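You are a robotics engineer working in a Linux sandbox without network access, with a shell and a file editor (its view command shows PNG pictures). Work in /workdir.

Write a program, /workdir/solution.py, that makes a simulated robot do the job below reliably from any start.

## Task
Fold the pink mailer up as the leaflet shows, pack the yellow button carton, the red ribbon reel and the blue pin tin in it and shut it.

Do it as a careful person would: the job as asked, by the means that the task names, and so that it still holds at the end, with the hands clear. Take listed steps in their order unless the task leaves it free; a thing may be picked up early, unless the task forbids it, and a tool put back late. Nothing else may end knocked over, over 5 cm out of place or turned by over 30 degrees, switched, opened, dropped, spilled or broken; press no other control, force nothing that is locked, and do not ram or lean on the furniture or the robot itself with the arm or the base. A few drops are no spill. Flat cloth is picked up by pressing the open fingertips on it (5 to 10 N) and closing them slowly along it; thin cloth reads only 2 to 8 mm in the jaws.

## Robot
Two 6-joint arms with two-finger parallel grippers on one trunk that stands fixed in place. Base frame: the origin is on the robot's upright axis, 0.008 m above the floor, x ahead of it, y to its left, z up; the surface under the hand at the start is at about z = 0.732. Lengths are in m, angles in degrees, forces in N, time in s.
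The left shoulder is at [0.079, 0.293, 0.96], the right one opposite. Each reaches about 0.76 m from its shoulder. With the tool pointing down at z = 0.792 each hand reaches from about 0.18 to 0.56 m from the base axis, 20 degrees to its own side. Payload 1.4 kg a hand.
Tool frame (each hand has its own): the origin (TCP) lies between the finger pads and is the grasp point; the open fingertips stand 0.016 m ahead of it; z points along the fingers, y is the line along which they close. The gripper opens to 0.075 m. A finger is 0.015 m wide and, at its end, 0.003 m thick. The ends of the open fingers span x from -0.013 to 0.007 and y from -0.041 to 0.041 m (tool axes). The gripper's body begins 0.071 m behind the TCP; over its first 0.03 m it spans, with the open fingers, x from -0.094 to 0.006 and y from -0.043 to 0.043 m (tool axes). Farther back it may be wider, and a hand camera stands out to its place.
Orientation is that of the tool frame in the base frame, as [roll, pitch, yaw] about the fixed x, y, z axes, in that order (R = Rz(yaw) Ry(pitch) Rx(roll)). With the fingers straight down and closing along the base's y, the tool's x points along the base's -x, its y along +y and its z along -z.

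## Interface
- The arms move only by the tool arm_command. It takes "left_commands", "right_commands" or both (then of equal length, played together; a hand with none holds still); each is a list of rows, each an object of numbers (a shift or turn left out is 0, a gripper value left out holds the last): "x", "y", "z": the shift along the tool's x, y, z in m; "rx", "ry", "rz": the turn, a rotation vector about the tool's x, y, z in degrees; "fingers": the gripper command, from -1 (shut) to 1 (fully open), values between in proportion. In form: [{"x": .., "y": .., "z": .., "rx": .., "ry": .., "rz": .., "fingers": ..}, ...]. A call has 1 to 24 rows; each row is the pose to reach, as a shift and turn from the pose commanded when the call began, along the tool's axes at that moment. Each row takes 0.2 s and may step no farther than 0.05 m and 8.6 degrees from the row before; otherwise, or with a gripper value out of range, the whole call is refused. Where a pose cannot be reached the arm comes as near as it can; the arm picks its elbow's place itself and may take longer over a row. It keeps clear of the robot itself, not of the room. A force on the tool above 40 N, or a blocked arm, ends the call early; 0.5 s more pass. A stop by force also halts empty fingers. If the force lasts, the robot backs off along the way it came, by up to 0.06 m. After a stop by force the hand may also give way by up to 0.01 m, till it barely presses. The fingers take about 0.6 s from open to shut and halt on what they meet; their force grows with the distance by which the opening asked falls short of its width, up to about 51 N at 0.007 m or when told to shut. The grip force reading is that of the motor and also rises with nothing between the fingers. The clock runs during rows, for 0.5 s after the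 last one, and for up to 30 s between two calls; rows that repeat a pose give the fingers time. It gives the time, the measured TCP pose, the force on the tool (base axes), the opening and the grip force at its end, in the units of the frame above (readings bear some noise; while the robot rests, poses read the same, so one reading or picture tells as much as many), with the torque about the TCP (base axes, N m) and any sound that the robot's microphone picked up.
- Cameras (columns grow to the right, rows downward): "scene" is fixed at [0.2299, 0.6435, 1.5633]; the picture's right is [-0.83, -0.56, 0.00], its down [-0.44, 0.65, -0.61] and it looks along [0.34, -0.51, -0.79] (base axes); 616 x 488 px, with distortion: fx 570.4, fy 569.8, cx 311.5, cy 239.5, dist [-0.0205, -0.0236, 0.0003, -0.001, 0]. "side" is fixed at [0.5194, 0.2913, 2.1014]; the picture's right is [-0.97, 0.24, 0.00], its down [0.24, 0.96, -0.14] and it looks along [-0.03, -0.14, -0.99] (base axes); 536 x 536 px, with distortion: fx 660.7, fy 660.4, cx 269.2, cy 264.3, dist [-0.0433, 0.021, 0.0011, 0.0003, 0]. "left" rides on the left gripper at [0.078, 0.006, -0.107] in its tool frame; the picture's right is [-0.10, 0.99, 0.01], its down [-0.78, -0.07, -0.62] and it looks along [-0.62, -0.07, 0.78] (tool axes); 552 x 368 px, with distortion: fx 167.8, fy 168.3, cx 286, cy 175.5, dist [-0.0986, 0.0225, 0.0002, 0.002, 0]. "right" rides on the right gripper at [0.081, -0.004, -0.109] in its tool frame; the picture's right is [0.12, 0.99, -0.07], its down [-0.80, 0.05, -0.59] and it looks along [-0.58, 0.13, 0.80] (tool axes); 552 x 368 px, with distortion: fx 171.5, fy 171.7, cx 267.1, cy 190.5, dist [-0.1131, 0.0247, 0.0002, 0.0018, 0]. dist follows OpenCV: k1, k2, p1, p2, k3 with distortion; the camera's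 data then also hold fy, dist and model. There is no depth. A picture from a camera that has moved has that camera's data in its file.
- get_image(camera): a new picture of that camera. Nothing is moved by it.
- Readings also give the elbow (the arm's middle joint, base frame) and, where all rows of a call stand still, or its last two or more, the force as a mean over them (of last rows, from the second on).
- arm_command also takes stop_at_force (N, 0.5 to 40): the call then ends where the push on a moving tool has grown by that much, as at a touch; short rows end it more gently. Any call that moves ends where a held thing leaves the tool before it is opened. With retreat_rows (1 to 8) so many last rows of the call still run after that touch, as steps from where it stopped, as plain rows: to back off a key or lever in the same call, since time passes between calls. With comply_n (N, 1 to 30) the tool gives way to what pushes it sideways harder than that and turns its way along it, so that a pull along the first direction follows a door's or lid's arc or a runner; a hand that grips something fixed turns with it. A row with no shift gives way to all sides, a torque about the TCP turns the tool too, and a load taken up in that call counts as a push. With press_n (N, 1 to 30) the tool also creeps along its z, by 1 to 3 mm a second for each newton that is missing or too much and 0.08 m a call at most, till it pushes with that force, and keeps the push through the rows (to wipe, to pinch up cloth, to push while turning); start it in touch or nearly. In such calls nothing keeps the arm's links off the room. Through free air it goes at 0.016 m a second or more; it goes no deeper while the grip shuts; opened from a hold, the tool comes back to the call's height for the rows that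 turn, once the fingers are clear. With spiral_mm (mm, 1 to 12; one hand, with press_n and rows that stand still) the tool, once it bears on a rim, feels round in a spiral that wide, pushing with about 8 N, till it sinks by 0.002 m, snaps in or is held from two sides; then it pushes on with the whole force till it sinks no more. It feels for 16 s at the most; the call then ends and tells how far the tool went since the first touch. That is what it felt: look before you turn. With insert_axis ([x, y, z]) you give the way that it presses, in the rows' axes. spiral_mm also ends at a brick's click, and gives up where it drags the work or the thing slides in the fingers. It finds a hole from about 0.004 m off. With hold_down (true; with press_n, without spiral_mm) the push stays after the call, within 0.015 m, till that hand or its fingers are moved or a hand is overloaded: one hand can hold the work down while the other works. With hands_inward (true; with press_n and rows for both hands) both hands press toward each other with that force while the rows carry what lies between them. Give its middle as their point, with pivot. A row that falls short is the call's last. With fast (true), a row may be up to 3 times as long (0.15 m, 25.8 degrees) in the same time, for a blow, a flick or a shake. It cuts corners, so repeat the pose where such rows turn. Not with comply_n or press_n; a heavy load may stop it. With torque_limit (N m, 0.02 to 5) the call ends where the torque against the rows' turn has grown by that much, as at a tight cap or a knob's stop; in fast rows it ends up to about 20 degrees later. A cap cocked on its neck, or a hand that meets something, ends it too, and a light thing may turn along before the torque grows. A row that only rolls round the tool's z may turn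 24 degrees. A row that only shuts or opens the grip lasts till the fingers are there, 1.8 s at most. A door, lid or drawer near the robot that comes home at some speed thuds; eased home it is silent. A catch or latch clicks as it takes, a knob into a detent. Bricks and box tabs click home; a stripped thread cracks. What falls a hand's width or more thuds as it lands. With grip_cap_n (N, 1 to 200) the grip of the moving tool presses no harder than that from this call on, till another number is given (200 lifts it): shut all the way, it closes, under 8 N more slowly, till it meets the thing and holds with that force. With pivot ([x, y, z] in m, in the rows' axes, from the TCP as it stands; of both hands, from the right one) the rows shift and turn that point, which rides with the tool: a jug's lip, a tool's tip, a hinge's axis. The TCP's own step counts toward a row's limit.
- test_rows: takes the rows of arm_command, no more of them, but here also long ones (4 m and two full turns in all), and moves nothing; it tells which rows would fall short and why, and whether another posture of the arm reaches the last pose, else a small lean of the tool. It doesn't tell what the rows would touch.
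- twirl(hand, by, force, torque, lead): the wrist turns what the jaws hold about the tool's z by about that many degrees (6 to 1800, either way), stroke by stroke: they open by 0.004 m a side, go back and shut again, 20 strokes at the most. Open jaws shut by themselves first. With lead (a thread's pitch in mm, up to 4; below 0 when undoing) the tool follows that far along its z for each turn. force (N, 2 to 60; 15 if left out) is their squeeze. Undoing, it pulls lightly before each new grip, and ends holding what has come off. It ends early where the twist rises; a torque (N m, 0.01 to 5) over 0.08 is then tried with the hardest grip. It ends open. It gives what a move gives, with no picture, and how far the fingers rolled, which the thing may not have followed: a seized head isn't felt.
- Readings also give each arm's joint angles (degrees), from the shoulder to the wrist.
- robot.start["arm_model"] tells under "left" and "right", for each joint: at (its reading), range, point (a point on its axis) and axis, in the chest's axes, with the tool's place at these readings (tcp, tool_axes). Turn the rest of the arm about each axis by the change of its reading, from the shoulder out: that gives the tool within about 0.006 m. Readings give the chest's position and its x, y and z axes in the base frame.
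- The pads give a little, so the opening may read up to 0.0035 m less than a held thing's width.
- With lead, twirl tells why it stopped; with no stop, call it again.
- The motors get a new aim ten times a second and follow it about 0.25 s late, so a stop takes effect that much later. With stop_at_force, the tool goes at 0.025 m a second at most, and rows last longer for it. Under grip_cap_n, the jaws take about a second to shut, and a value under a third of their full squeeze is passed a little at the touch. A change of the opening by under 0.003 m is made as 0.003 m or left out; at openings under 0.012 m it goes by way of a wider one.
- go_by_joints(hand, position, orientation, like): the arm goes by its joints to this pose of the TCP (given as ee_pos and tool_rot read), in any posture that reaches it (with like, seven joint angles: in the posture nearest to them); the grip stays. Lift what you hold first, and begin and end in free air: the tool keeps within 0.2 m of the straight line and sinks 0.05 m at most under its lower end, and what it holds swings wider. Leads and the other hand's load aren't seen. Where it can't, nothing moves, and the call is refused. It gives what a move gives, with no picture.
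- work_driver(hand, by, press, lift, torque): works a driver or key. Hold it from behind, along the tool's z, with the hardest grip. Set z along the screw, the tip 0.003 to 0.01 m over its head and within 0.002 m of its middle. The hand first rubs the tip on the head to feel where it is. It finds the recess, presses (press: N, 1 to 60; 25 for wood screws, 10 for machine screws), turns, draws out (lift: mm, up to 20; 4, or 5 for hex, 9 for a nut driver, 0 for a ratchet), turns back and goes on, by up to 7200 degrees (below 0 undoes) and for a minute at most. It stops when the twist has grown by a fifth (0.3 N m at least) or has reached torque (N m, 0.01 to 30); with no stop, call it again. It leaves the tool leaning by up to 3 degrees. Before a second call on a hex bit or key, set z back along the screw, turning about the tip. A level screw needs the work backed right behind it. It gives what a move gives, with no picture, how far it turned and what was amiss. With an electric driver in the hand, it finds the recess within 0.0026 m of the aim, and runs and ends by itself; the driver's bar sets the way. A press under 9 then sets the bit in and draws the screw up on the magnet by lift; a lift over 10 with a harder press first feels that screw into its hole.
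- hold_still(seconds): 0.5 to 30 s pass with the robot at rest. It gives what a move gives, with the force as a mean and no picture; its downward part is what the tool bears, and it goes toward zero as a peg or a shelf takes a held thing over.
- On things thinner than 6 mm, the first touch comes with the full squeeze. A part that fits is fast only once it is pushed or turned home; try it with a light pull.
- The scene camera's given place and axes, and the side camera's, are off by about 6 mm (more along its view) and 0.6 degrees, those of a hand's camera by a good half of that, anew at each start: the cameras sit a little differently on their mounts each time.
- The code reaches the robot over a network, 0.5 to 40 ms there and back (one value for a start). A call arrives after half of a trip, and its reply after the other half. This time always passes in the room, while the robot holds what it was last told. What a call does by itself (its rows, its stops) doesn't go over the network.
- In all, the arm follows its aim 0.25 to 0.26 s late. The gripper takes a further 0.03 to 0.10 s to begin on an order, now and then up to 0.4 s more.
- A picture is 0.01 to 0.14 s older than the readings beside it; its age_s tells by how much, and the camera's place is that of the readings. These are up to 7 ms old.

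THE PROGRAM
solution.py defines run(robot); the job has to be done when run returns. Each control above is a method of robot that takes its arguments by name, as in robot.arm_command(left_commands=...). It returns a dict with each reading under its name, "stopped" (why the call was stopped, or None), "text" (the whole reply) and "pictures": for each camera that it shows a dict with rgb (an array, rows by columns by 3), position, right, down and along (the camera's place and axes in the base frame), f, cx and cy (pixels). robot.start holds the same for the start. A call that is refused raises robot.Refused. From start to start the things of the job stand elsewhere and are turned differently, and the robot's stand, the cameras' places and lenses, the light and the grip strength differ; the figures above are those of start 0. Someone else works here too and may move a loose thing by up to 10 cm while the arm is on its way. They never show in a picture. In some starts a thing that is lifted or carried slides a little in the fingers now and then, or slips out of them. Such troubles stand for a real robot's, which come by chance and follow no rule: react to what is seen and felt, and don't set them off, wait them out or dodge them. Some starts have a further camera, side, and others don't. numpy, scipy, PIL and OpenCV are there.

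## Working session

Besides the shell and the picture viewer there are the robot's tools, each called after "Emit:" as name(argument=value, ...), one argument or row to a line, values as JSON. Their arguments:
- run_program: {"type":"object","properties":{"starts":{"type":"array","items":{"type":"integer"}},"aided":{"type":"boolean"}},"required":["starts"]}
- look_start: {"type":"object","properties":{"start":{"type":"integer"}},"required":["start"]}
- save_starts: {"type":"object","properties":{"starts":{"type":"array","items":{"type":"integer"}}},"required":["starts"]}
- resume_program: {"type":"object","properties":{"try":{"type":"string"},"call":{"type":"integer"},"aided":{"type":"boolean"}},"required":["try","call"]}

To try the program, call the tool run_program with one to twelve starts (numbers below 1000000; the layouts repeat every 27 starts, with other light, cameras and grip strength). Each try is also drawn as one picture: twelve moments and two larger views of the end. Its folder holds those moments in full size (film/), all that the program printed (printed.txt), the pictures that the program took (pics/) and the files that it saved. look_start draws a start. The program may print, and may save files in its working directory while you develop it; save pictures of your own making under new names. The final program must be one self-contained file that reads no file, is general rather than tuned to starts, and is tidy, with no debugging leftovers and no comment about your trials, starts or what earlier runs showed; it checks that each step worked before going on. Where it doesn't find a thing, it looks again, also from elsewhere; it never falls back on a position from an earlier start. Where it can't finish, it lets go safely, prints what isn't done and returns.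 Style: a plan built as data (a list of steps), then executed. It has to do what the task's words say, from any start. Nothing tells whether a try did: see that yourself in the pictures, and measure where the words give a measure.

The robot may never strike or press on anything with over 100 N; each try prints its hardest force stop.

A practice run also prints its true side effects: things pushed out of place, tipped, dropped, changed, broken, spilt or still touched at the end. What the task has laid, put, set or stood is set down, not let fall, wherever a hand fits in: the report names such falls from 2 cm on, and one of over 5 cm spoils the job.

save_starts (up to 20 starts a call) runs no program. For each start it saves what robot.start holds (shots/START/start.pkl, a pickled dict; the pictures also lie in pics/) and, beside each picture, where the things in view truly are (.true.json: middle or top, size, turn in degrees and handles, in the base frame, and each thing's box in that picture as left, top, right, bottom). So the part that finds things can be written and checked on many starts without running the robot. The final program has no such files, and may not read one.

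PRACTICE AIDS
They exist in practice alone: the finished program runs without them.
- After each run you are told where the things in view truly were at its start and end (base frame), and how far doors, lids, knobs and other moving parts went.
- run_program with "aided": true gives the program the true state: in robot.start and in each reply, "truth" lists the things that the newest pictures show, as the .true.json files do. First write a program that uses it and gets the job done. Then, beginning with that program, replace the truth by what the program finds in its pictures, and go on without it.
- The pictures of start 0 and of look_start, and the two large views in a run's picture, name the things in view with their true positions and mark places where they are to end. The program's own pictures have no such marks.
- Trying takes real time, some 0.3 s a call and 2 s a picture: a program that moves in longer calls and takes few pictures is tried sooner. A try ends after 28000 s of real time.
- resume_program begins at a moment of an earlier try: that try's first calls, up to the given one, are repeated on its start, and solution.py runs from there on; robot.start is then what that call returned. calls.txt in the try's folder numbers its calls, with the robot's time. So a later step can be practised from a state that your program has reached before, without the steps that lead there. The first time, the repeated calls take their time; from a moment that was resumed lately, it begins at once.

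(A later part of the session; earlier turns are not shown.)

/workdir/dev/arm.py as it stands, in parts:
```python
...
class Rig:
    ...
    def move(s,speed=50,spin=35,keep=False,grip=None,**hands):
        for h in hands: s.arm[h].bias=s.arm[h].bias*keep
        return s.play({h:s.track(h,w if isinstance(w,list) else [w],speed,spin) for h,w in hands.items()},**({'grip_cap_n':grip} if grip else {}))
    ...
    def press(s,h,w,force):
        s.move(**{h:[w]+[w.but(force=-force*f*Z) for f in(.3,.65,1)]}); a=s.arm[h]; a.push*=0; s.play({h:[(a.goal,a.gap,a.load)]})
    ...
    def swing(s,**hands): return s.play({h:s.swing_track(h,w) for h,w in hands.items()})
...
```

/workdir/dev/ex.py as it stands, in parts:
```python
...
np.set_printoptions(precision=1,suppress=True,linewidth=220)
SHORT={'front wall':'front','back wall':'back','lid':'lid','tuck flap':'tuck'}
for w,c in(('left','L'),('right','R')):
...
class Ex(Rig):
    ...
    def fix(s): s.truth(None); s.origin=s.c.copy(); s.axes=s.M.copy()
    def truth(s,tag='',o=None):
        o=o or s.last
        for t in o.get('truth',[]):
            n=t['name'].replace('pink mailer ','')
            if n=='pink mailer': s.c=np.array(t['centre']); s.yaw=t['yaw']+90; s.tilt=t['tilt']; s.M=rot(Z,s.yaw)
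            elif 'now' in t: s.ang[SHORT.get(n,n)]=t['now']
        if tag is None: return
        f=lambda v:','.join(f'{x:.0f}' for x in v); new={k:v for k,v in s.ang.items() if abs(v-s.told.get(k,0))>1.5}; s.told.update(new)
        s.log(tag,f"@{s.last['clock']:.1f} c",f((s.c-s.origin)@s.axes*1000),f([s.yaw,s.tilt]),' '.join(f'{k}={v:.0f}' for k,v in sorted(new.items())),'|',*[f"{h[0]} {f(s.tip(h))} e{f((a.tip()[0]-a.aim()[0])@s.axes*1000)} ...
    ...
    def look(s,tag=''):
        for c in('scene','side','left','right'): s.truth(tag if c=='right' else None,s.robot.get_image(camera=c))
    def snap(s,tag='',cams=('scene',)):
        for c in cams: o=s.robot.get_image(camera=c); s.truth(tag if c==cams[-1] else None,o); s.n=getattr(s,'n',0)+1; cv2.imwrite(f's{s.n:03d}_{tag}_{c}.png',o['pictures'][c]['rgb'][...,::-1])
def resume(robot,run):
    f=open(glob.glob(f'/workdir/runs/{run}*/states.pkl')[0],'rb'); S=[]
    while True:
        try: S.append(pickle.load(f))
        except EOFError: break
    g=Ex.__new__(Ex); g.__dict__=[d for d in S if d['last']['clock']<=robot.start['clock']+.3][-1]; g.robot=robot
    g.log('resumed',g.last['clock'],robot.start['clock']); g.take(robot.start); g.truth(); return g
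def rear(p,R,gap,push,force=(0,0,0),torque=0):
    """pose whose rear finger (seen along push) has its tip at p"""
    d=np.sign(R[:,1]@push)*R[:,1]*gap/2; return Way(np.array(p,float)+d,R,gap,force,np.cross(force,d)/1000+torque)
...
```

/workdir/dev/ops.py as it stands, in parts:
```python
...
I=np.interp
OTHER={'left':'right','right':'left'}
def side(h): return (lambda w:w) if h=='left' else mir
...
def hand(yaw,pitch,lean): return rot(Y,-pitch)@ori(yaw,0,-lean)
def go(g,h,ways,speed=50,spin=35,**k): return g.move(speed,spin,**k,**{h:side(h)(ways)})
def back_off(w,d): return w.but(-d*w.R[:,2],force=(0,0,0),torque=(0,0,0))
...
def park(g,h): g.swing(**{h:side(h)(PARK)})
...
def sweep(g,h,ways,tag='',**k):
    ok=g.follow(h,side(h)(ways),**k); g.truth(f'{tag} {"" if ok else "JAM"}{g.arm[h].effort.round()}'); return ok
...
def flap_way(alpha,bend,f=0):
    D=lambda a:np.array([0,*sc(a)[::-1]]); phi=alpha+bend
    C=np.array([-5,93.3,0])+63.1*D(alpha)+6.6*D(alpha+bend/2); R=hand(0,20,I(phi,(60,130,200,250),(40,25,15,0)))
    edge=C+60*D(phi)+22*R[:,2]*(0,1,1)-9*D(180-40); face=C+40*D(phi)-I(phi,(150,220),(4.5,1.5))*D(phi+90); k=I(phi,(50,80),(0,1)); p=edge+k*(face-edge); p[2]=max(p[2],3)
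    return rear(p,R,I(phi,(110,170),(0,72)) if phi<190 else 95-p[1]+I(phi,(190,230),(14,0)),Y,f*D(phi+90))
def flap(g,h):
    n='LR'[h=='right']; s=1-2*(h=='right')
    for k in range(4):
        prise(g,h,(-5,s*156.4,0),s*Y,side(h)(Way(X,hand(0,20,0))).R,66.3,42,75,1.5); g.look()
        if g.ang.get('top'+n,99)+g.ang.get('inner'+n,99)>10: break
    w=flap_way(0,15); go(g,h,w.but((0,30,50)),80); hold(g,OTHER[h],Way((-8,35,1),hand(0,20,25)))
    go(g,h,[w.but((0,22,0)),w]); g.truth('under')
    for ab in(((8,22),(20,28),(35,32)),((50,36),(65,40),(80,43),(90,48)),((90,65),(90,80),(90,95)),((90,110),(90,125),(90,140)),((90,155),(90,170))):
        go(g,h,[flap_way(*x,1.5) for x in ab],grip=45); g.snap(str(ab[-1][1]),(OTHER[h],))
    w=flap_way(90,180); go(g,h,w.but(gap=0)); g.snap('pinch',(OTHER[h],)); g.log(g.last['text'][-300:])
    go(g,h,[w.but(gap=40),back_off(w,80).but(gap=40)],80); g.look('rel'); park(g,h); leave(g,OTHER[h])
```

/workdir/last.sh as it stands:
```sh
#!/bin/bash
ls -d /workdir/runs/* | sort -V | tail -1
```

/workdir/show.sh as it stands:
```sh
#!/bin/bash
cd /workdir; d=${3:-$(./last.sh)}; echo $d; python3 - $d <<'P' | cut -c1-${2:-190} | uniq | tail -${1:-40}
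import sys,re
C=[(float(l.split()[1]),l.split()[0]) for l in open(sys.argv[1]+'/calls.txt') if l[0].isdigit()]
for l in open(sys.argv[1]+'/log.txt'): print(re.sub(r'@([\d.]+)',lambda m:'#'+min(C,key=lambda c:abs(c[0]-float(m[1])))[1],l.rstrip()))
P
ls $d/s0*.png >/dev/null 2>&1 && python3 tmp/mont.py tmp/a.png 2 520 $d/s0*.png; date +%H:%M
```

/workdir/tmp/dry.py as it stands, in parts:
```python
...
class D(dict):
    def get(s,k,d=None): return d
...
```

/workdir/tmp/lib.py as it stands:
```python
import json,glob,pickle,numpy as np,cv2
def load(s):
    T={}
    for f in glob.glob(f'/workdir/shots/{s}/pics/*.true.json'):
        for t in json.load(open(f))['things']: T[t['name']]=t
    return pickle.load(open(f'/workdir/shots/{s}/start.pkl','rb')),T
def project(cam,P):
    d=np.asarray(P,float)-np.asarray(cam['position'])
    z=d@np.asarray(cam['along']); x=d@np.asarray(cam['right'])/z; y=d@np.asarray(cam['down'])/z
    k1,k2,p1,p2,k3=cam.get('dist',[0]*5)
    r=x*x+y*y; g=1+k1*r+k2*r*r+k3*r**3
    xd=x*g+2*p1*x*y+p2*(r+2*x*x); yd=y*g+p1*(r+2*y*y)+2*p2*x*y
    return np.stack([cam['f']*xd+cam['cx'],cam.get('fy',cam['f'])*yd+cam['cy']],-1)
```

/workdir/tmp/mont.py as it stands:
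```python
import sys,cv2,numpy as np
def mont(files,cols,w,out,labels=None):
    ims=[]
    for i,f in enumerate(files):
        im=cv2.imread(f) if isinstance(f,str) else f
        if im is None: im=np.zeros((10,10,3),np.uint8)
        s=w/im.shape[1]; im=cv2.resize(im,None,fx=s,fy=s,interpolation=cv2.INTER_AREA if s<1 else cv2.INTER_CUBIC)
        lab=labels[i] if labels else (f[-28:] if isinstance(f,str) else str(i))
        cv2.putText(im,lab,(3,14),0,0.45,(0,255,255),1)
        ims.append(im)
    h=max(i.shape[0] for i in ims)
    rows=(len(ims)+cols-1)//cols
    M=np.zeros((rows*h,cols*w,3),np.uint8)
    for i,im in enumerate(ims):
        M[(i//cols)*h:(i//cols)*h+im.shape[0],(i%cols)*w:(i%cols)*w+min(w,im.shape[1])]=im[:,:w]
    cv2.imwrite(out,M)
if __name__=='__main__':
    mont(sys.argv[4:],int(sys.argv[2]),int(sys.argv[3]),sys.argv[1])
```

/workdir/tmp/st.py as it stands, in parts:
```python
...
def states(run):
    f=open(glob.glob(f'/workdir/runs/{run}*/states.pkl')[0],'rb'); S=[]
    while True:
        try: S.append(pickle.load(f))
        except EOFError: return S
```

```bash
cd /workdir && ./show.sh 45; ls runs/070_start7/pics | tail -4
```

```text
/workdir/runs/070_start7
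resumed 71.0 71.0
 #44 c 1,-0,0 6,0 front=18 | l -95,51,49 e-4,1,-1 F2,-1,-0 g75
70 [3. 1. 0.] #58 c 0,0,0 6,0 front=70 | r -57,-28,53 e0,-3,0 F-6,-3,-1 g40
130 [ 0. -3.  2.] #67 c 0,0,0 6,0 front=131 | r -9,-18,46 e1,7,2 F-5,-0,2 g40
142 [ 5. -3. -5.] #71 c 0,0,0 6,0 fearL=-8 fearR=-8 front=139 | r -4,-19,41 e-1,6,4 F-6,2,7 g40
rel #73 c 0,0,0 6,0 fearL=-1 fearR=-1 front=82 | r -54,-22,101 e3,3,2 F-0,-0,-2 g50
141 [-0. -7. -8.] #92 c 1,-1,0 6,0 back=144 bearL=-17 bearR=-17 lid=2 | l 17,31,35 e-5,1,1 F-2,9,13 g0
rel #94 c -0,-1,0 6,0 back=81 bearL=-5 bearR=-5 | l 134,192,175 e2,2,-0 F-4,-1,-0 g0
ear40 [-1.  0. -1.] #104 c -1,0,1 7,1 bearL=41 | l 38,124,16 e2,-0,0 F3,1,-2 g0
100 [ 1. -0. -1.] #107 c -1,0,0 7,0 back=79 bearL=104 | l 18,85,19 e-1,-1,1 F2,1,-2 g0
150 [ 1.  0. -1.] #110 c -1,0,0 7,0 back=72 bearL=148 | l 38,55,18 e1,-1,0 F-0,1,2 g0
rel #112 c -1,0,0 7,0 bearL=86 | l 17,161,59 e2,0,2 F1,-1,-2 g0
ear40 [-1. -2. -1.] #122 c 0,0,0 7,0 fearL=36 | l -40,123,15 e-3,-1,-0 F-2,2,1 g0
100 [ 0. -1.  0.] #131 c 0,0,0 7,0 fearL=105 front=80 | l -22,87,16 e-3,0,-2 F-2,2,2 g0
150 [-0. -0. -0.] #135 c 0,0,0 7,0 fearL=152 front=76 | l -37,57,16 e-0,2,-2 F-2,1,1 g0
rel #137 c 0,0,0 7,0 fearL=89 | l -23,161,58 e2,1,1 F0,-0,-2 g0
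ear40 [-1.  1. -1.] #152 c 0,0,1 6,1 bearR=42 | r 37,-125,15 e0,-1,-0 F5,-0,-2 g0
100 [ 1.  0. -1.] #155 c 0,0,0 6,0 back=80 bearR=104 | r 19,-84,19 e-1,2,1 F3,-1,-2 g0
150 [ 5.  2. -1.] #158 c 0,0,0 6,0 back=74 bearR=143 | r 35,-57,18 e-2,-2,0 F-1,-1,2 g0
rel #160 c 0,0,0 6,0 bearR=84 | r 17,-161,59 e2,-0,1 F3,-0,-1 g0
ear40 [0. 0. 1.] #170 c 0,0,0 6,0 fearR=35 front=84 | r -39,-124,16 e-2,1,-0 F-4,-2,1 g0
100 [-0.  1.  0.] #178 c 0,0,0 6,0 fearR=102 front=81 | r -21,-86,18 e-2,-0,-0 F-3,-2,2 g0
150 [-1.  0.  0.] #181 c 0,0,0 6,0 back=69 fearR=150 front=75 | r -37,-56,18 e0,-1,-0 F-2,-1,0 g0
rel #183 c 0,0,0 6,0 fearR=88 | r -25,-162,57 e-0,-1,-1 F-0,1,-2 g0
ears #190 c -1,0,0 7,0  | l -2,190,130 e-2,-0,0 F2,0,-0 g0
13:23
224_left.json
224_left.png
225_right.json
225_right.png
```

```bash
cd /workdir && python3 tmp/mont.py tmp/a.png 2 600 $(ls runs/070_start7/pics/*.png | tail -4)
```

```text
(no output)
```

View /workdir/tmp/a.png

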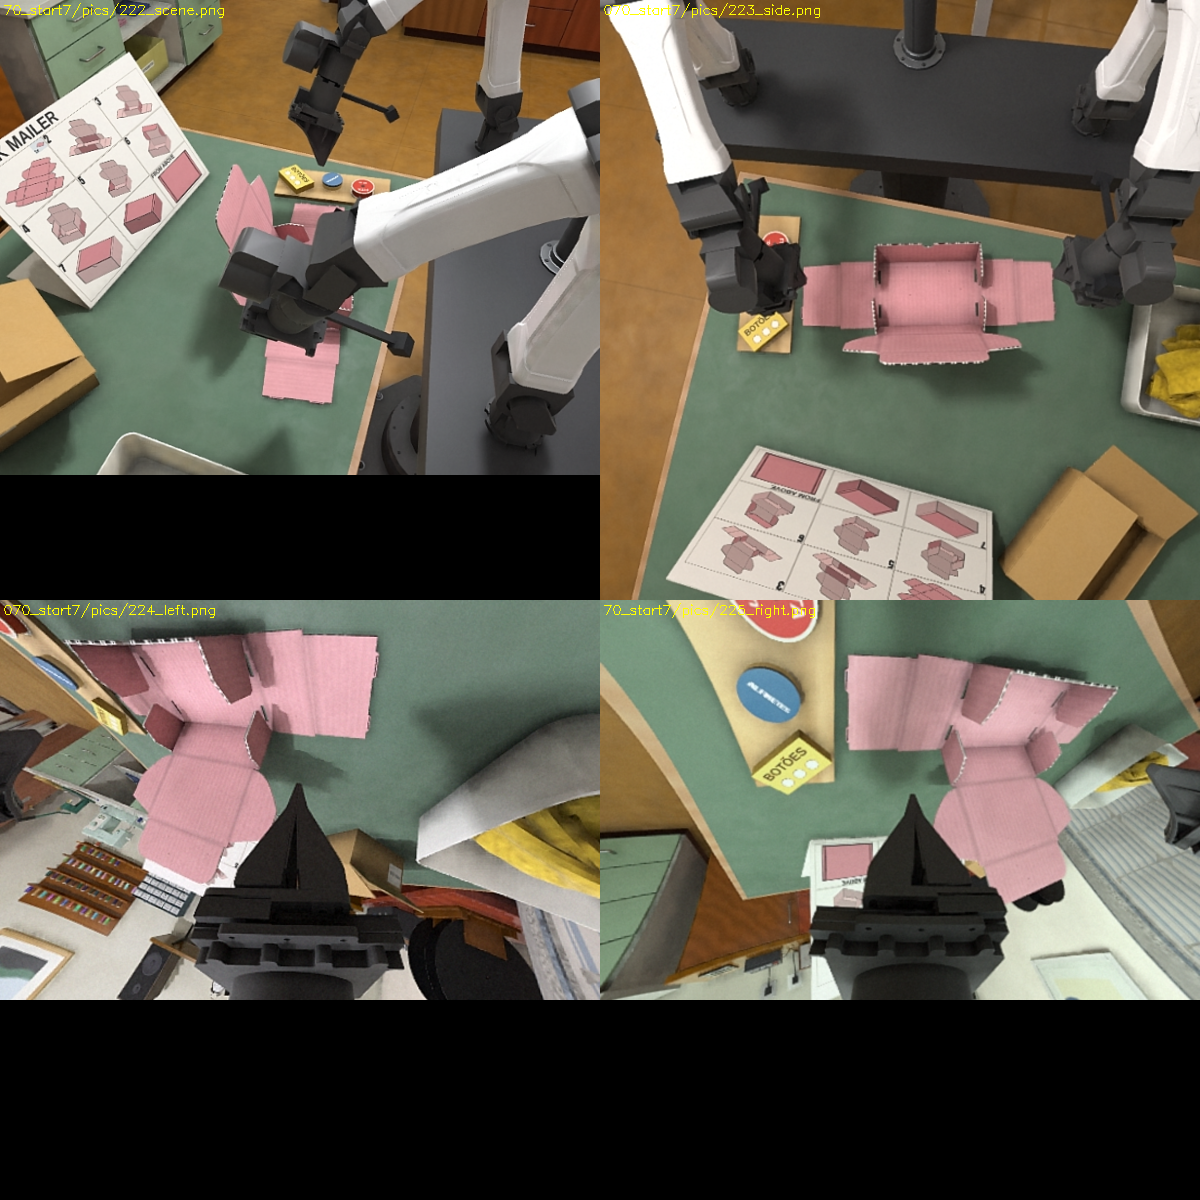

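```bash
cd /workdir && cat tmp/st.py; python3 - <<'P'
import sys; sys.path[:0]=['dev','tmp']
from st import *
S=states('070')
out=[];last=None
for d in S:
    T={t['name'].replace('pink mailer ',''):t for t in d['last'].get('truth',[])}
    r=tuple(round(T[k]['now']) if k in T else None for k in('front wall','back wall','left back ear','left front ear','right back ear','right front ear'))
    if r[:2]!=last: out.append(f"{d['last']['clock']:.0f}:"+','.join('-' if x is None else str(x) for x in r)); last=r[:2]
print(' '.join(out))
P
```

```text
import sys,pickle,glob; sys.path[:0]=['/workdir/dev']
from ex import *
def states(run):
    f=open(glob.glob(f'/workdir/runs/{run}*/states.pkl')[0],'rb'); S=[]
    while True:
        try: S.append(pickle.load(f))
        except EOFError: return S
73:18,20,1,0,-,- 76:18,19,1,0,0,- 82:20,19,1,0,0,0 83:33,19,1,0,0,0 84:39,19,1,0,0,0 85:41,19,1,0,0,0 86:42,19,1,0,0,0 87:55,19,1,0,0,0 88:70,19,1,0,0,0 89:90,19,1,0,0,0 91:102,19,1,0,0,0 93:119,19,1,0,0,0 94:129,19,1,0,0,0 94:130,19,1,0,0,0 96:131,19,1,0,0,0 96:136,19,1,-3,0,-3 97:137,19,1,-5,0,-5 98:138,19,1,-6,0,-6 99:139,19,1,-8,0,-8 107:82,19,1,-1,0,-1 111:82,20,1,-1,-,-1 112:-,-,1,-1,0,-1 115:82,-,-,-1,0,-1 127:-,-,1,-,-2,-1 130:-,133,0,-,-1,-1 132:82,136,-1,-,-2,-1 132:82,137,-3,-,-3,-1 134:82,141,-6,-,-7,-1 135:82,142,-11,-,-11,-1 136:82,143,-14,-,-14,-1 137:82,144,-17,-,-17,-1 148:82,81,-5,-,-5,-1 150:-,-,-,-1,-5,-1 160:-,79,104,-1,-5,-1 161:-,77,122,-1,-5,-1 162:-,73,138,-1,-5,-1 163:-,72,148,-1,-5,-1 171:-,-,86,-1,-5,-1 175:82,-,-,-1,-5,-1 176:-,-,86,13,-5,-1 179:82,-,86,36,-5,-1 180:84,-,86,59,-5,-1 183:83,-,86,87,-5,-1 186:80,-,86,105,-5,-1 187:77,-,86,125,-5,-1 188:76,72,86,140,-5,-1 198:-,-,86,89,-5,-1 204:76,-,86,89,-,-1 209:-,-,86,89,-5,-1 211:-,72,86,89,-3,- 212:-,-,86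,89,12,-1 217:-,80,86,89,104,-1 218:-,78,86,89,121,-1 218:-,76,86,89,135,-1 219:-,74,86,89,143,-1 228:-,-,86,89,84,-1 231:76,-,86,89,84,-1 232:79,-,86,89,84,14 234:82,-,86,89,84,19 235:84,-,86,89,84,35 240:83,-,86,89,84,85 241:81,-,86,89,84,102 242:79,-,86,89,84,123 243:77,69,86,89,84,140 244:75,69,86,89,84,150 252:-,-,86,89,84,88 254:75,-,86,89,-,88 256:-,-,86,89,84,88
```

```bash
cd /workdir && python3 - <<'P'
import re
s=open('dev/ops.py').read()
s=s[:s.index('def flap(g,h):')]+'''CLAMP=Way((-59,50,28),hand(-90,0,28))
def clamp(g,h):
    g.fix(); w=CLAMP.but((-6,0,0),gap=50); g.swing(**{h:side(h)(back_off(w,75))}); go(g,h,w,80); go(g,h,[CLAMP.but(gap=12),CLAMP],grip=25); g.truth('clamp')
def tilt(g,h,deg,about=100):
    T=rot(X,-deg); go(g,h,Way(about*Y+T@(CLAMP.p-about*Y),T@CLAMP.R),30,10); g.truth('tilt')
def seat(g,h): go(g,h,CLAMP,30,10); g.press(h,side(h)(CLAMP),12); g.truth('seat'); g.fix()
def lid_way(th,r,v=58,f=0,n=0): return Way(on('back',dict(back=th),(59+r,v,n+I(th,(20,90),(-25,-3)))),hand(0,I(th,(20,100),(25,0)),42),0,f*rot(Y,-th)@Z)
def nudge(g,h):
    g.swing(**{h:side(h)(lid_way(66,195,170))}); go(g,h,[lid_way(66,195),lid_way(80,195,f=.5),lid_way(98,195,f=.5)],90); g.truth('nudge')
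    go(g,h,[lid_way(74,195),lid_way(74,195,170)],90); g.look('rel'); park(g,h)
def flap(g,h):
    o=OTHER[h]; tilt(g,o,7); w=flap_way(8,8); g.swing(**{h:side(h)(w.but((0,30,50)))})
    go(g,h,[w.but((0,26,0)),w]); g.snap('under',(o,'side','scene')); seat(g,o)
    for ab in(((14,16),(24,24),(35,32)),((50,36),(65,40),(80,43),(90,48)),((90,65),(90,80),(90,95)),((90,110),(90,125),(90,140)),((90,155),(90,170))):
        if not sweep(g,h,[flap_way(*x,1.5) for x in ab],ab[-1],grip=45): g.look(); return
        g.snap(str(ab[-1][1]),(o,))
    w=flap_way(90,180); go(g,h,w.but(gap=0)); g.snap('pinch',(o,)); g.log(g.last['text'][-200:])
    go(g,h,[w.but(gap=40),back_off(w,80).but(gap=40)],80); g.look('rel'); park(g,h)
'''
open('dev/ops.py','w').write(s)
P
cat > solution.py <<'P'
import sys; sys.path[:0]=['/workdir/dev']
from ops import *
def run(robot):
    g=resume(robot,'070')
    clamp(g,'right'); seat(g,'right'); nudge(g,'left'); flap(g,'left')
P
tail -8 runs/070_start7/calls.txt; python3 tmp/dry.py 070 190
```

```text
187 252.2 s get_image
188 254.3 s arm_command
189 256.1 s arm_command
190 257.6 s arm_command
191 257.6 s get_image
192 257.6 s get_image
193 257.7 s get_image
194 257.7 s get_image
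dry ok
```

Emit:
resume_program(
  try="070_start7",
  call=194,
  aided=true,
)

```text
start 7: the program ran to its end; ended at 311 s after 54 calls; force stops 0; side effects: notions mailer front is still touched; picture: runs/071_start7/film.png
truly, at the start (base frame, m): pink mailer middle [0.348, 0.094, 0.741], turned -79.0 degrees; yellow button carton middle [0.457, -0.227, 0.757], turned 136.0 degrees; pink mailer inside top [0.352, 0.095, 0.742], turned -79.0 degrees; red ribbon reel middle [0.307, -0.225, 0.758], turned 7.0 degrees; blue pin tin middle [0.376, -0.238, 0.756], turned 52.0 degrees; pink mailer front wall middle [0.259, 0.077, 0.741], turned to 0.0 degrees (shut 90.0, open 0.0); pink mailer right front ear middle [0.283, -0.037, 0.741], turned to -0.0 degrees (shut 90.0, open 0.0); notions board middle [0.373, -0.232, 0.744], turned -87.0 degrees; pink mailer right outer wall middle [0.372, -0.028, 0.741], turned to -0.0 degrees (shut 90.0, open 0.0); pink mailer right wall top middle [0.379, -0.063, 0.741], turned to 0.0 degrees (shut 90.0, open 0.0); pink mailer right inner wall middle [0.385, -0.096, 0.741], turned to 0.0 degrees (shut 90.0, open 0.0); pink mailer left front ear middle [0.237, 0.191, 0.741], turned to -0.0 degrees (shut 90.0, open 0.0); pink mailer back wall middle [0.437, 0.112, 0.741], turned to -0.0 degrees (shut 90.0, open 0.0); pink mailer left outer wall middle [0.323, 0.217, 0.741], turned to -0.0 degrees (shut 90.0, open 0.0); pink mailer right back ear middle [0.458, -0.002, 0.741], turned to 0.0 degrees (shut 90.0, open 0.0); pink mailer left wall top middle [0.316, 0.251, 0.741], turned to 0.0 degrees (shut 90.0, open 0.0)
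truly, at the end (base frame, m): pink mailer middle [0.366, 0.051, 0.741], turned -82.0 degrees; yellow button carton middle [0.457, -0.227, 0.757], turned 136.0 degrees; pink mailer inside top [0.37, 0.051, 0.742], turned -82.0 degrees; red ribbon reel middle [0.307, -0.225, 0.758], turned 7.0 degrees; blue pin tin middle [0.376, -0.238, 0.756], turned 52.0 degrees; pink mailer right front ear middle [0.347, -0.044, 0.771], turned to 87.5 degrees (shut 90.0, open 0.0); pink mailer front wall middle [0.308, 0.042, 0.772], turned to 90.4 degrees (shut 90.0, open 0.0); pink mailer right outer wall middle [0.384, -0.073, 0.741], turned to 0.7 degrees (shut 90.0, open 0.0); pink mailer right back ear middle [0.416, -0.036, 0.775], turned to 83.9 degrees (shut 90.0, open 0.0); pink mailer left wall top middle [0.348, 0.183, 0.793], turned to 44.4 degrees (shut 90.0, open 0.0); pink mailer left inner wall middle [0.351, 0.156, 0.812], turned to 55.6 degrees (shut 90.0, open 0.0); pink mailer right wall top middle [0.388, -0.108, 0.742], turned to 0.6 degrees (shut 90.0, open 0.0); pink mailer left lid wing middle [0.426, 0.165, 0.861], turned to -0.0 degrees (shut 90.0, open 0.0); pink mailer back wall middle [0.429, 0.059, 0.772], turned to 81.8 degrees (shut 90.0, open 0.0); pink mailer left outer wall middle [0.35, 0.163, 0.765], turned to 50.2 degrees (shut 90.0, open 0.0); pink mailer left front ear middle [0.321, 0.136, 0.771], turned to 88.9 degrees (shut 90.0, open 0.0)
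truly, parts that move: pink mailer front wall turns from 90 (shut) to 0 (open) degrees: 0 at the start, 0 to 139 on the way, 90.4 at the end; pink mailer right front ear turns from 90 (shut) to 0 (open) degrees: -0 at the start, -8.7 to 150.2 on the way, 87.5 at the end; pink mailer right outer wall turns from 90 (shut) to 0 (open) degrees: -0 at the start, -0 to 5.4 on the way, 0.7 at the end; pink mailer right wall top turns from 90 (shut) to 0 (open) degrees: 0 at the start, 0 to 0.7 on the way, 0.6 at the end; pink mailer right inner wall turns from 90 (shut) to 0 (open) degrees: 0 at the start, 0 to 0.1 on the way, 0.1 at the end; pink mailer left front ear turns from 90 (shut) to 0 (open) degrees: -0 at the start, -8.7 to 151.6 on the way, 88.9 at the end; pink mailer back wall turns from 90 (shut) to 0 (open) degrees: -0 at the start, -0 to 144.4 on the way, 81.8 at the end; pink mailer left outer wall turns from 90 (shut) to 0 (open) degrees: -0 at the start, -0 to 90.4 on the way, 50.2 at the end
```

```bash
cd /workdir && ./show.sh 30
```

```text
/workdir/runs/071_start7
resumed 257.6 257.7
 #193 c -1,0,0 7,0  | l -2,190,130 e-2,0,0 F2,0,0 g0
clamp #197 c -0,-1,0 8,0 front=90 | r -59,-51,28 e0,-1,-0 F-3,-2,1 g2
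seat #200 c -0,-1,0 8,0  | r -59,-53,26 e-0,-3,-2 F-1,-1,12 g2
nudge #202 c 0,1,1 8,1 back=92 front=92 lid=5 tuck=-2 | l 44,58,194 e9,-0,1 F6,2,-0 g0
rel #203 c 0,1,0 8,0 back=82 lid=1 | l 122,173,185 e1,3,0 F-4,-1,-1 g0
tilt #209 c 0,-5,11 8,6 front=90 outerR=5 | r -59,-57,33 e0,-4,-1 F2,2,-2 g2
under #211 c 0,-5,11 8,6  | l -7,211,5 e-2,-1,0 F2,1,-2 g0
seat #217 c 1,-3,0 8,0 innerL=2 outerL=5 outerR=1 topL=3 | r -60,-54,26 e-1,-4,-2 F-0,-2,12 g2
(35, 32) [ 0. -3.  0.] #220 c 1,-1,0 7,0 innerL=12 outerL=30 topL=32 | l -6,163,77 e-1,-4,2 F1,3,-2 g0
32 #220 c 1,-1,0 7,0  | l -6,163,77 e-1,-4,2 F1,3,-2 g0
(90, 48) [-0. -2. -1.] #226 c 1,-1,0 7,0 bearL=90 innerL=9 outerL=90 topL=29 | l -3,82,92 e-0,2,-0 F-3,4,1 g33
48 #226 c 1,-1,0 7,0  | l -3,82,92 e-0,2,-0 F-3,4,1 g33
(90, 95) [-1.  1. -0.] #231 c 1,-1,0 7,0 bearL=88 innerL=13 outerL=85 topL=82 | l 1,83,56 e2,1,-1 F-3,1,2 g72
95 #231 c 1,-1,0 7,0  | l 1,83,56 e2,1,-1 F-3,1,2 g72
(90, 140) [-2.  0. -2.] #236 c 1,-1,0 8,0 innerL=61 outerL=88 topL=80 | l -2,79,35 e3,1,1 F-1,1,3 g35
140 #236 c 1,-1,0 8,0  | l -2,79,35 e3,1,1 F-1,1,3 g35
(90, 170) [ 0.  2. -5.] #239 c 1,-1,0 8,0 innerL=90 | l -3,87,28 e2,0,4 F-1,1,6 g16
170 #239 c 1,-1,0 8,0  | l -3,87,28 e2,0,4 F-1,1,6 g16
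pinch #241 c 1,-1,0 8,0 innerL=111 outerL=90 topL=69 | l -4,88,28 e1,-2,5 F-1,-2,6 g9
: [0.172, -0.1989, 1.189]
left joints allow a turn about the tool's z of: [60.0, -80.0]
chest position: [-0.0002, 0.0002, 0.9599]
chest axes: [[1.0, 0.0, 0.0003], [0.0, 1.0, 0.0], [-0.0003, 0.0, 1.0]]
rel #243 c 0,0,0 8,0 bearL=86 innerL=56 outerL=50 topL=44 | l -30,88,101 e3,-2,3 F-0,-0,-2 g40
13:33
```

View /workdir/tmp/a.png

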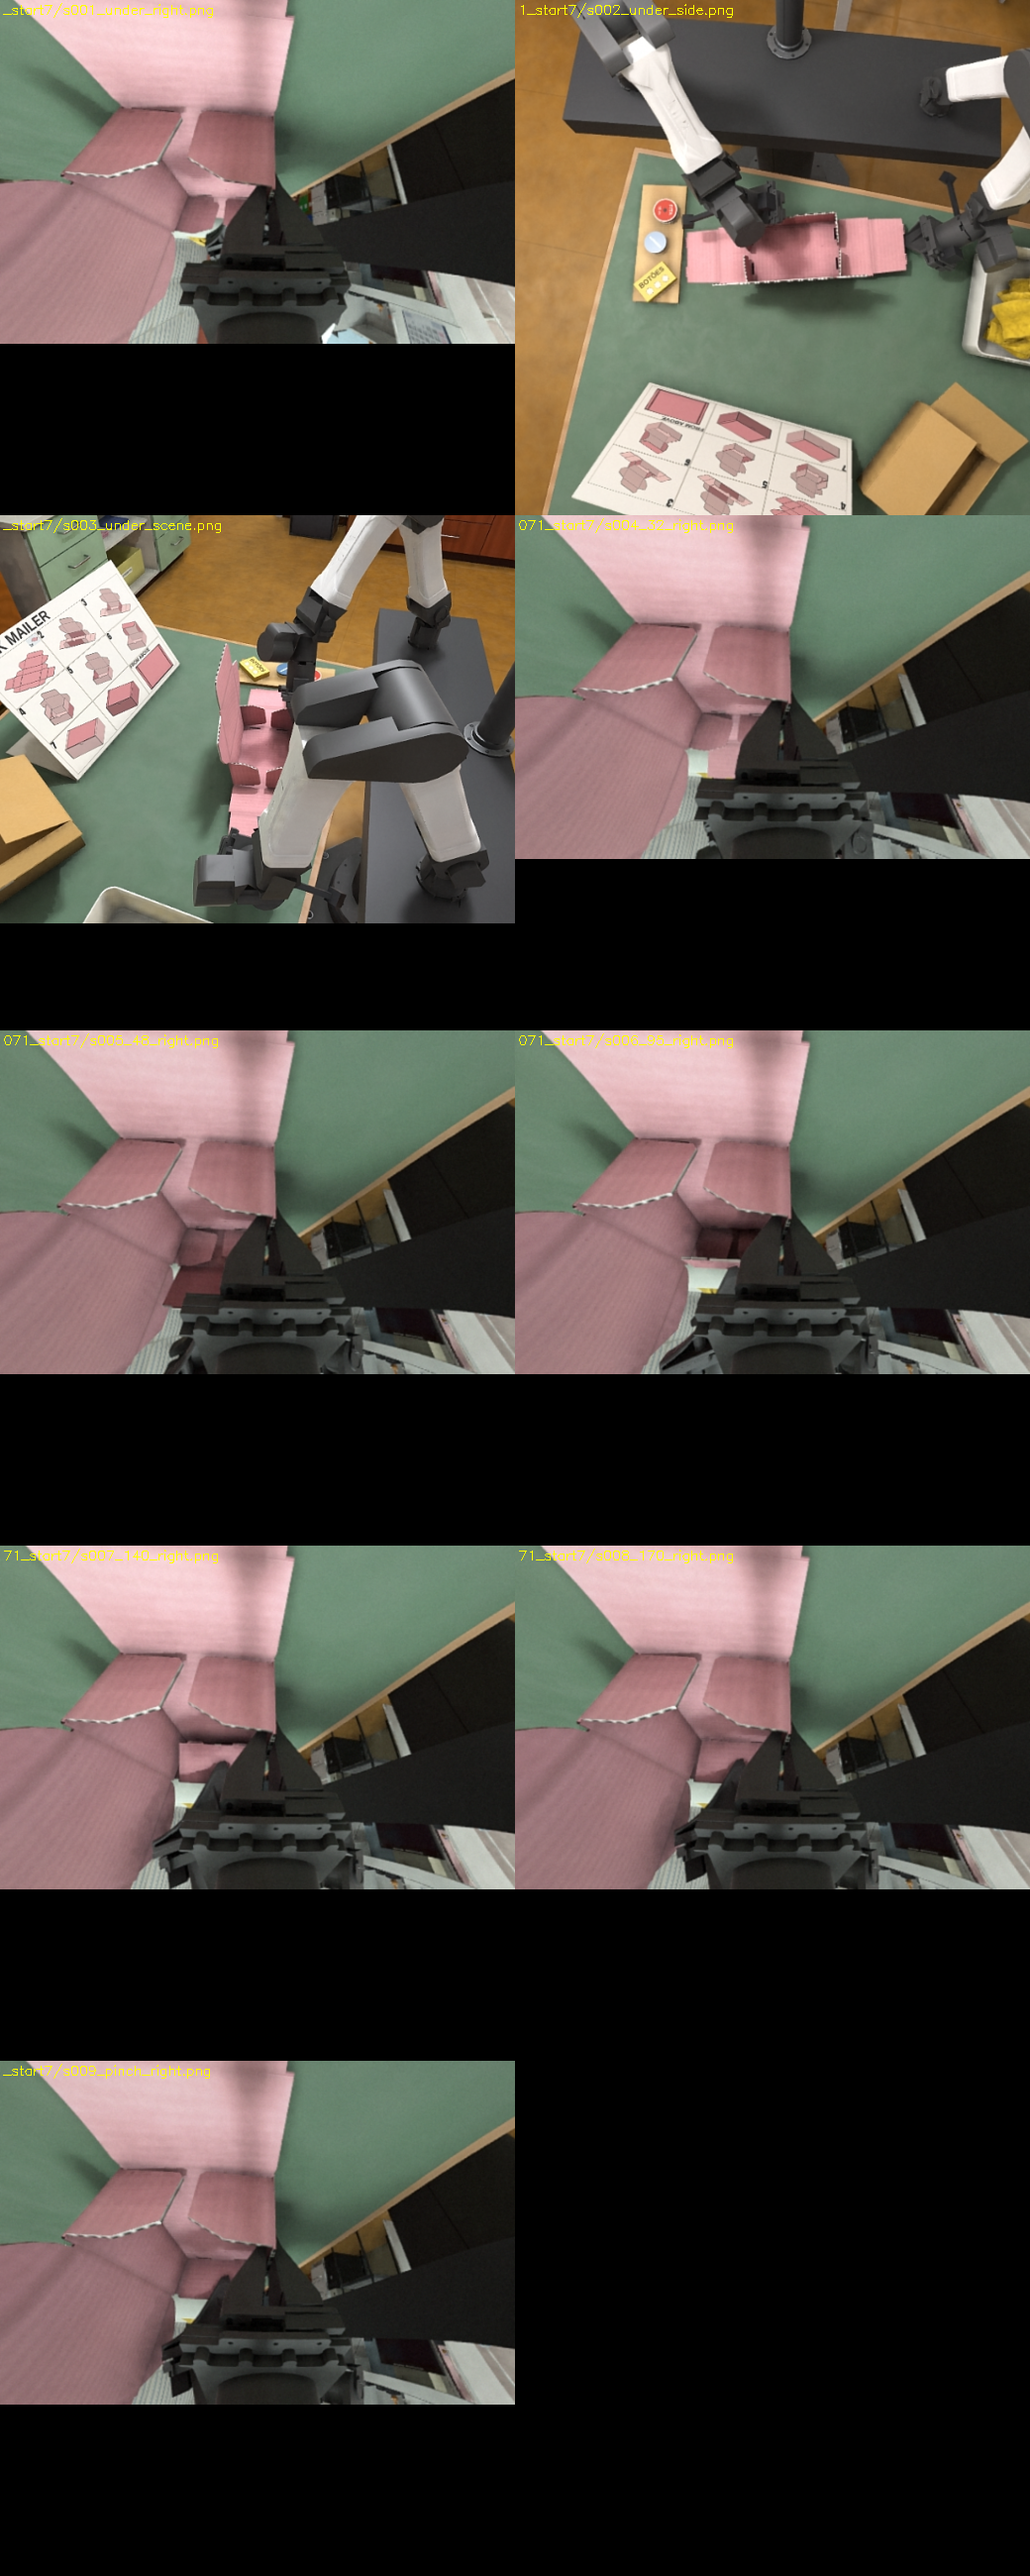

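```bash
cd /workdir && cat > tmp/tl.py <<'P'
import sys; sys.path[:0]=['/workdir/dev','/workdir/tmp']
from st import *
S=states(sys.argv[1]); t0=float(sys.argv[2]); K=sys.argv[3:]
out=[];last=None
for d in S:
    T={SHORT.get(t['name'].replace('pink mailer ','')):t for t in d['last'].get('truth',[])}
    r=tuple(round(T[k]['now']) if k in T else None for k in K)
    if r!=last and d['last']['clock']>=t0: out.append(f"{d['last']['clock']:.0f}:"+','.join('-' if x is None else str(x) for x in r)); last=r
print(' '.join(out))
P
python3 tmp/tl.py 071 275 outerL topL innerL back; cat tmp/mont.py
cat > solution.py <<'P'
import sys; sys.path[:0]=['/workdir/dev']
from ops import *
def run(robot):
    g=resume(robot,'071'); h='left'
    def W(v,w,lean,f=(0,1.5,-2)): return rear((-5,v,w),hand(0,20,lean),95.5-v-(63-w)*np.tan(np.radians(lean)),Y,f)
    for v,w,l in((68,20,-8),(76,16,-12),(80,14,-12),(83,13,-12),(85,12,-12),(87,11,-12)):
        sweep(g,h,[W(v,w,l)],v,tol=3,limit=20,grip=20)
    g.move(keep=True,left=W(87,11,-12,(0,6,-10))); g.truth('push')
    g.move(keep=True,left=W(87,11,-12,(0,10,-18))); g.truth('push'); g.snap('p',('right',))
    go(g,h,[W(70,14,-12,(0,0,0)).but(gap=50),W(70,80,-12,(0,0,0)).but(gap=50)]); g.truth('rel')
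    go(g,'right',[CLAMP,CLAMP.but(gap=50)]); g.truth('open')
P
python3 tmp/dry.py 071 236
```

```text
278:-,-,-,82 280:-,0,0,82 282:0,0,0,82 287:6,3,2,81 288:5,3,2,81 290:10,8,8,81 291:14,22,15,81 292:30,32,12,- 293:50,25,8,- 294:50,24,7,- 295:65,23,6,- 296:84,22,6,- 297:90,29,9,- 298:90,44,14,- 299:90,56,14,- 300:89,60,14,- 300:85,82,13,81 301:89,79,20,82 302:89,78,26,82 304:88,80,46,82 304:88,80,61,82 305:89,79,77,82 306:89,79,90,83 307:90,69,111,83 309:50,44,56,- 311:50,44,56,82
import sys,cv2,numpy as np
def mont(files,cols,w,out,labels=None):
    ims=[]
    for i,f in enumerate(files):
        im=cv2.imread(f) if isinstance(f,str) else f
        if im is None: im=np.zeros((10,10,3),np.uint8)
        s=w/im.shape[1]; im=cv2.resize(im,None,fx=s,fy=s,interpolation=cv2.INTER_AREA if s<1 else cv2.INTER_CUBIC)
        lab=labels[i] if labels else (f[-28:] if isinstance(f,str) else str(i))
        cv2.putText(im,lab,(3,14),0,0.45,(0,255,255),1)
        ims.append(im)
    h=max(i.shape[0] for i in ims)
    rows=(len(ims)+cols-1)//cols
    M=np.zeros((rows*h,cols*w,3),np.uint8)
    for i,im in enumerate(ims):
        M[(i//cols)*h:(i//cols)*h+im.shape[0],(i%cols)*w:(i%cols)*w+min(w,im.shape[1])]=im[:,:w]
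    cv2.imwrite(out,M)
if __name__=='__main__':
    mont(sys.argv[4:],int(sys.argv[2]),int(sys.argv[3]),sys.argv[1])
dry ok
```

Emit:
resume_program(
  try="071_start7",
  call=236,
  aided=true,
)

```text
start 7: the program ran to its end; ended at 320 s after 15 calls; force stops 0; side effects: none; picture: runs/072_start7/film.png
truly, at the start (base frame, m): pink mailer middle [0.348, 0.094, 0.741], turned -79.0 degrees; yellow button carton middle [0.457, -0.227, 0.757], turned 136.0 degrees; pink mailer inside top [0.352, 0.095, 0.742], turned -79.0 degrees; red ribbon reel middle [0.307, -0.225, 0.758], turned 7.0 degrees; blue pin tin middle [0.376, -0.238, 0.756], turned 52.0 degrees; pink mailer front wall middle [0.259, 0.077, 0.741], turned to 0.0 degrees (shut 90.0, open 0.0); pink mailer right front ear middle [0.283, -0.037, 0.741], turned to -0.0 degrees (shut 90.0, open 0.0); notions board middle [0.373, -0.232, 0.744], turned -87.0 degrees; pink mailer right outer wall middle [0.372, -0.028, 0.741], turned to -0.0 degrees (shut 90.0, open 0.0); pink mailer right wall top middle [0.379, -0.063, 0.741], turned to 0.0 degrees (shut 90.0, open 0.0); pink mailer right inner wall middle [0.385, -0.096, 0.741], turned to 0.0 degrees (shut 90.0, open 0.0); pink mailer left front ear middle [0.237, 0.191, 0.741], turned to -0.0 degrees (shut 90.0, open 0.0); pink mailer back wall middle [0.437, 0.112, 0.741], turned to -0.0 degrees (shut 90.0, open 0.0); pink mailer left outer wall middle [0.323, 0.217, 0.741], turned to -0.0 degrees (shut 90.0, open 0.0); pink mailer right back ear middle [0.458, -0.002, 0.741], turned to 0.0 degrees (shut 90.0, open 0.0); pink mailer left wall top middle [0.316, 0.251, 0.741], turned to 0.0 degrees (shut 90.0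, open 0.0)
truly, at the end (base frame, m): pink mailer middle [0.368, 0.06, 0.741], turned -82.0 degrees; yellow button carton middle [0.457, -0.227, 0.757], turned 136.0 degrees; pink mailer inside top [0.372, 0.061, 0.742], turned -82.0 degrees; red ribbon reel middle [0.307, -0.226, 0.758], turned 7.0 degrees; blue pin tin middle [0.376, -0.238, 0.756], turned 52.0 degrees; pink mailer right front ear middle [0.345, -0.035, 0.774], turned to 87.5 degrees (shut 90.0, open 0.0); pink mailer front wall middle [0.306, 0.051, 0.772], turned to 82.5 degrees (shut 90.0, open 0.0); pink mailer left front ear middle [0.318, 0.145, 0.774], turned to 86.4 degrees (shut 90.0, open 0.0); pink mailer left back ear middle [0.394, 0.157, 0.776], turned to 86.1 degrees (shut 90.0, open 0.0); pink mailer left lid wing middle [0.434, 0.176, 0.86], turned to -0.0 degrees (shut 90.0, open 0.0); pink mailer right outer wall middle [0.387, -0.063, 0.741], turned to 0.0 degrees (shut 90.0, open 0.0); pink mailer right back ear middle [0.421, -0.026, 0.776], turned to 83.9 degrees (shut 90.0, open 0.0); pink mailer lid middle [0.449, 0.072, 0.859], turned to 0.9 degrees (shut 90.0, open 0.0); pink mailer left outer wall middle [0.35, 0.184, 0.741], turned to 0.5 degrees (shut 90.0, open 0.0); pink mailer right wall top middle [0.392, -0.098, 0.741], turned to 0.5 degrees (shut 90.0, open 0.0); pink mailer back wall middle [0.433, 0.07, 0.772], turned to 78.8 degrees (shut 90.0, open 0.0)
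truly, parts that move: pink mailer front wall turns from 90 (shut) to 0 (open) degrees: 0 at the start, 0 to 91.6 on the way, 82.5 at the end; pink mailer right front ear turns from 90 (shut) to 0 (open) degrees: -0 at the start, -0 to 87.6 on the way, 87.5 at the end; pink mailer right outer wall turns from 90 (shut) to 0 (open) degrees: -0 at the start, -0.1 to 0.5 on the way, 0 at the end; pink mailer right wall top turns from 90 (shut) to 0 (open) degrees: 0 at the start, 0 to 0.6 on the way, 0.5 at the end; pink mailer right inner wall turns from 90 (shut) to 0 (open) degrees: 0 at the start, 0 to 0 on the way, -0 at the end; pink mailer left front ear turns from 90 (shut) to 0 (open) degrees: -0 at the start, -0 to 95.6 on the way, 86.4 at the end; pink mailer back wall turns from 90 (shut) to 0 (open) degrees: -0 at the start, -0 to 92.3 on the way, 78.8 at the end; pink mailer left outer wall turns from 90 (shut) to 0 (open) degrees: -0 at the start, -0 to 2.7 on the way, 0.5 at the end
```

```bash
cd /workdir && ./show.sh 30
```

```text
/workdir/runs/072_start7
resumed 305.0 305.7
 #236 c 4,8,0 8,0 back=79 bearL=86 innerL=-0 outerL=0 topL=0 | l -16,94,26 e-11,12,-3 F-2,3,1 g35
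68 [-7. -3. -2.] #240 c 4,8,0 8,0  | l -7,88,22 e-1,3,-0 F-2,3,1 g32
76 [-8. -3. -1.] #241 c 4,8,0 8,0 fearL=96 | l -5,89,19 e1,-2,-0 F-1,3,0 g29
80 [-6. -1.  1.] #243 c 4,8,0 8,0 fearL=92 | l -7,93,15 e-1,1,-2 F-2,1,2 g26
83 [-7. -2.  1.] #244 c 4,8,0 8,0 fearL=90 | l -4,96,14 e1,1,-1 F0,0,2 g23
85 [-7. -2.  1.] #245 c 4,8,0 8,0  | l -4,96,14 e2,1,0 F0,-0,1 g23
87 [-7. -2.  2.] #246 c 4,8,0 8,0  | l -5,98,11 e1,1,-1 F0,-0,1 g20
push #247 c 4,8,0 8,0 fearL=86 | l -13,109,4 e-7,13,-9 F-1,-4,5 g20
push #248 c 4,8,0 8,0  | l -14,112,4 e-8,15,-9 F-1,-5,16 g20
p #248 c 4,8,0 8,0  | l -14,112,4 e-8,15,-9 F-1,-5,16 g20
rel #250 c 4,8,0 8,0  | l 3,84,92 e9,3,10 F0,0,-2 g50
open #251 c 3,9,0 8,0 front=82 | r -60,-49,28 e-0,1,0 F2,1,-1 g50
13:36
```

```bash
cd /workdir && python3 - <<'P'
s=open('dev/ops.py').read()
s=s[:s.index('def flap(g,h):')]+'''def flap(g,h):
    o=OTHER[h]; tilt(g,o,7); w=flap_way(8,8); g.swing(**{h:side(h)(w.but((0,30,50)))})
    go(g,h,[w.but((0,26,0)),w]); seat(g,o)
    for ab in(((14,16),(24,24),(35,32),(50,36),(65,40),(80,43),(90,48)),((90,65),(90,80),(90,95),(90,110),(90,125),(90,140))):
        if not sweep(g,h,[flap_way(*x,1.5) for x in ab],ab[-1],grip=20): return False
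    return True
'''
open('dev/ops.py','w').write(s)
P
cat > solution.py <<'P'
import sys; sys.path[:0]=['/workdir/dev']
from ops import *
def run(robot):
    g=resume(robot,'070'); h='left'
    clamp(g,'right'); seat(g,'right'); nudge(g,'left')
    if not flap(g,'left'): return
    def W(v,w,lean,f=(0,1.5,-2)): return rear((-5,v,w),hand(0,20,lean),95.5-v-(63-w)*np.tan(np.radians(lean)),Y,f)
    for v,w,l in((68,20,-8),(76,16,-12),(80,14,-12),(83,13,-12),(85,12,-12),(87,11,-12)):
        sweep(g,h,[W(v,w,l)],v,tol=3,limit=20,grip=20)
    g.move(keep=True,left=W(87,11,-12,(0,6,-10))); g.truth('push')
    g.move(keep=True,left=W(87,11,-12,(0,10,-18))); g.truth('push'); g.snap('p',('right',))
    go(g,h,[W(70,14,-12,(0,0,0)).but(gap=50),W(70,80,-12,(0,0,0)).but(gap=50)]); g.truth('rel')
P
python3 tmp/dry.py 070 194
```

```text
dry ok
```

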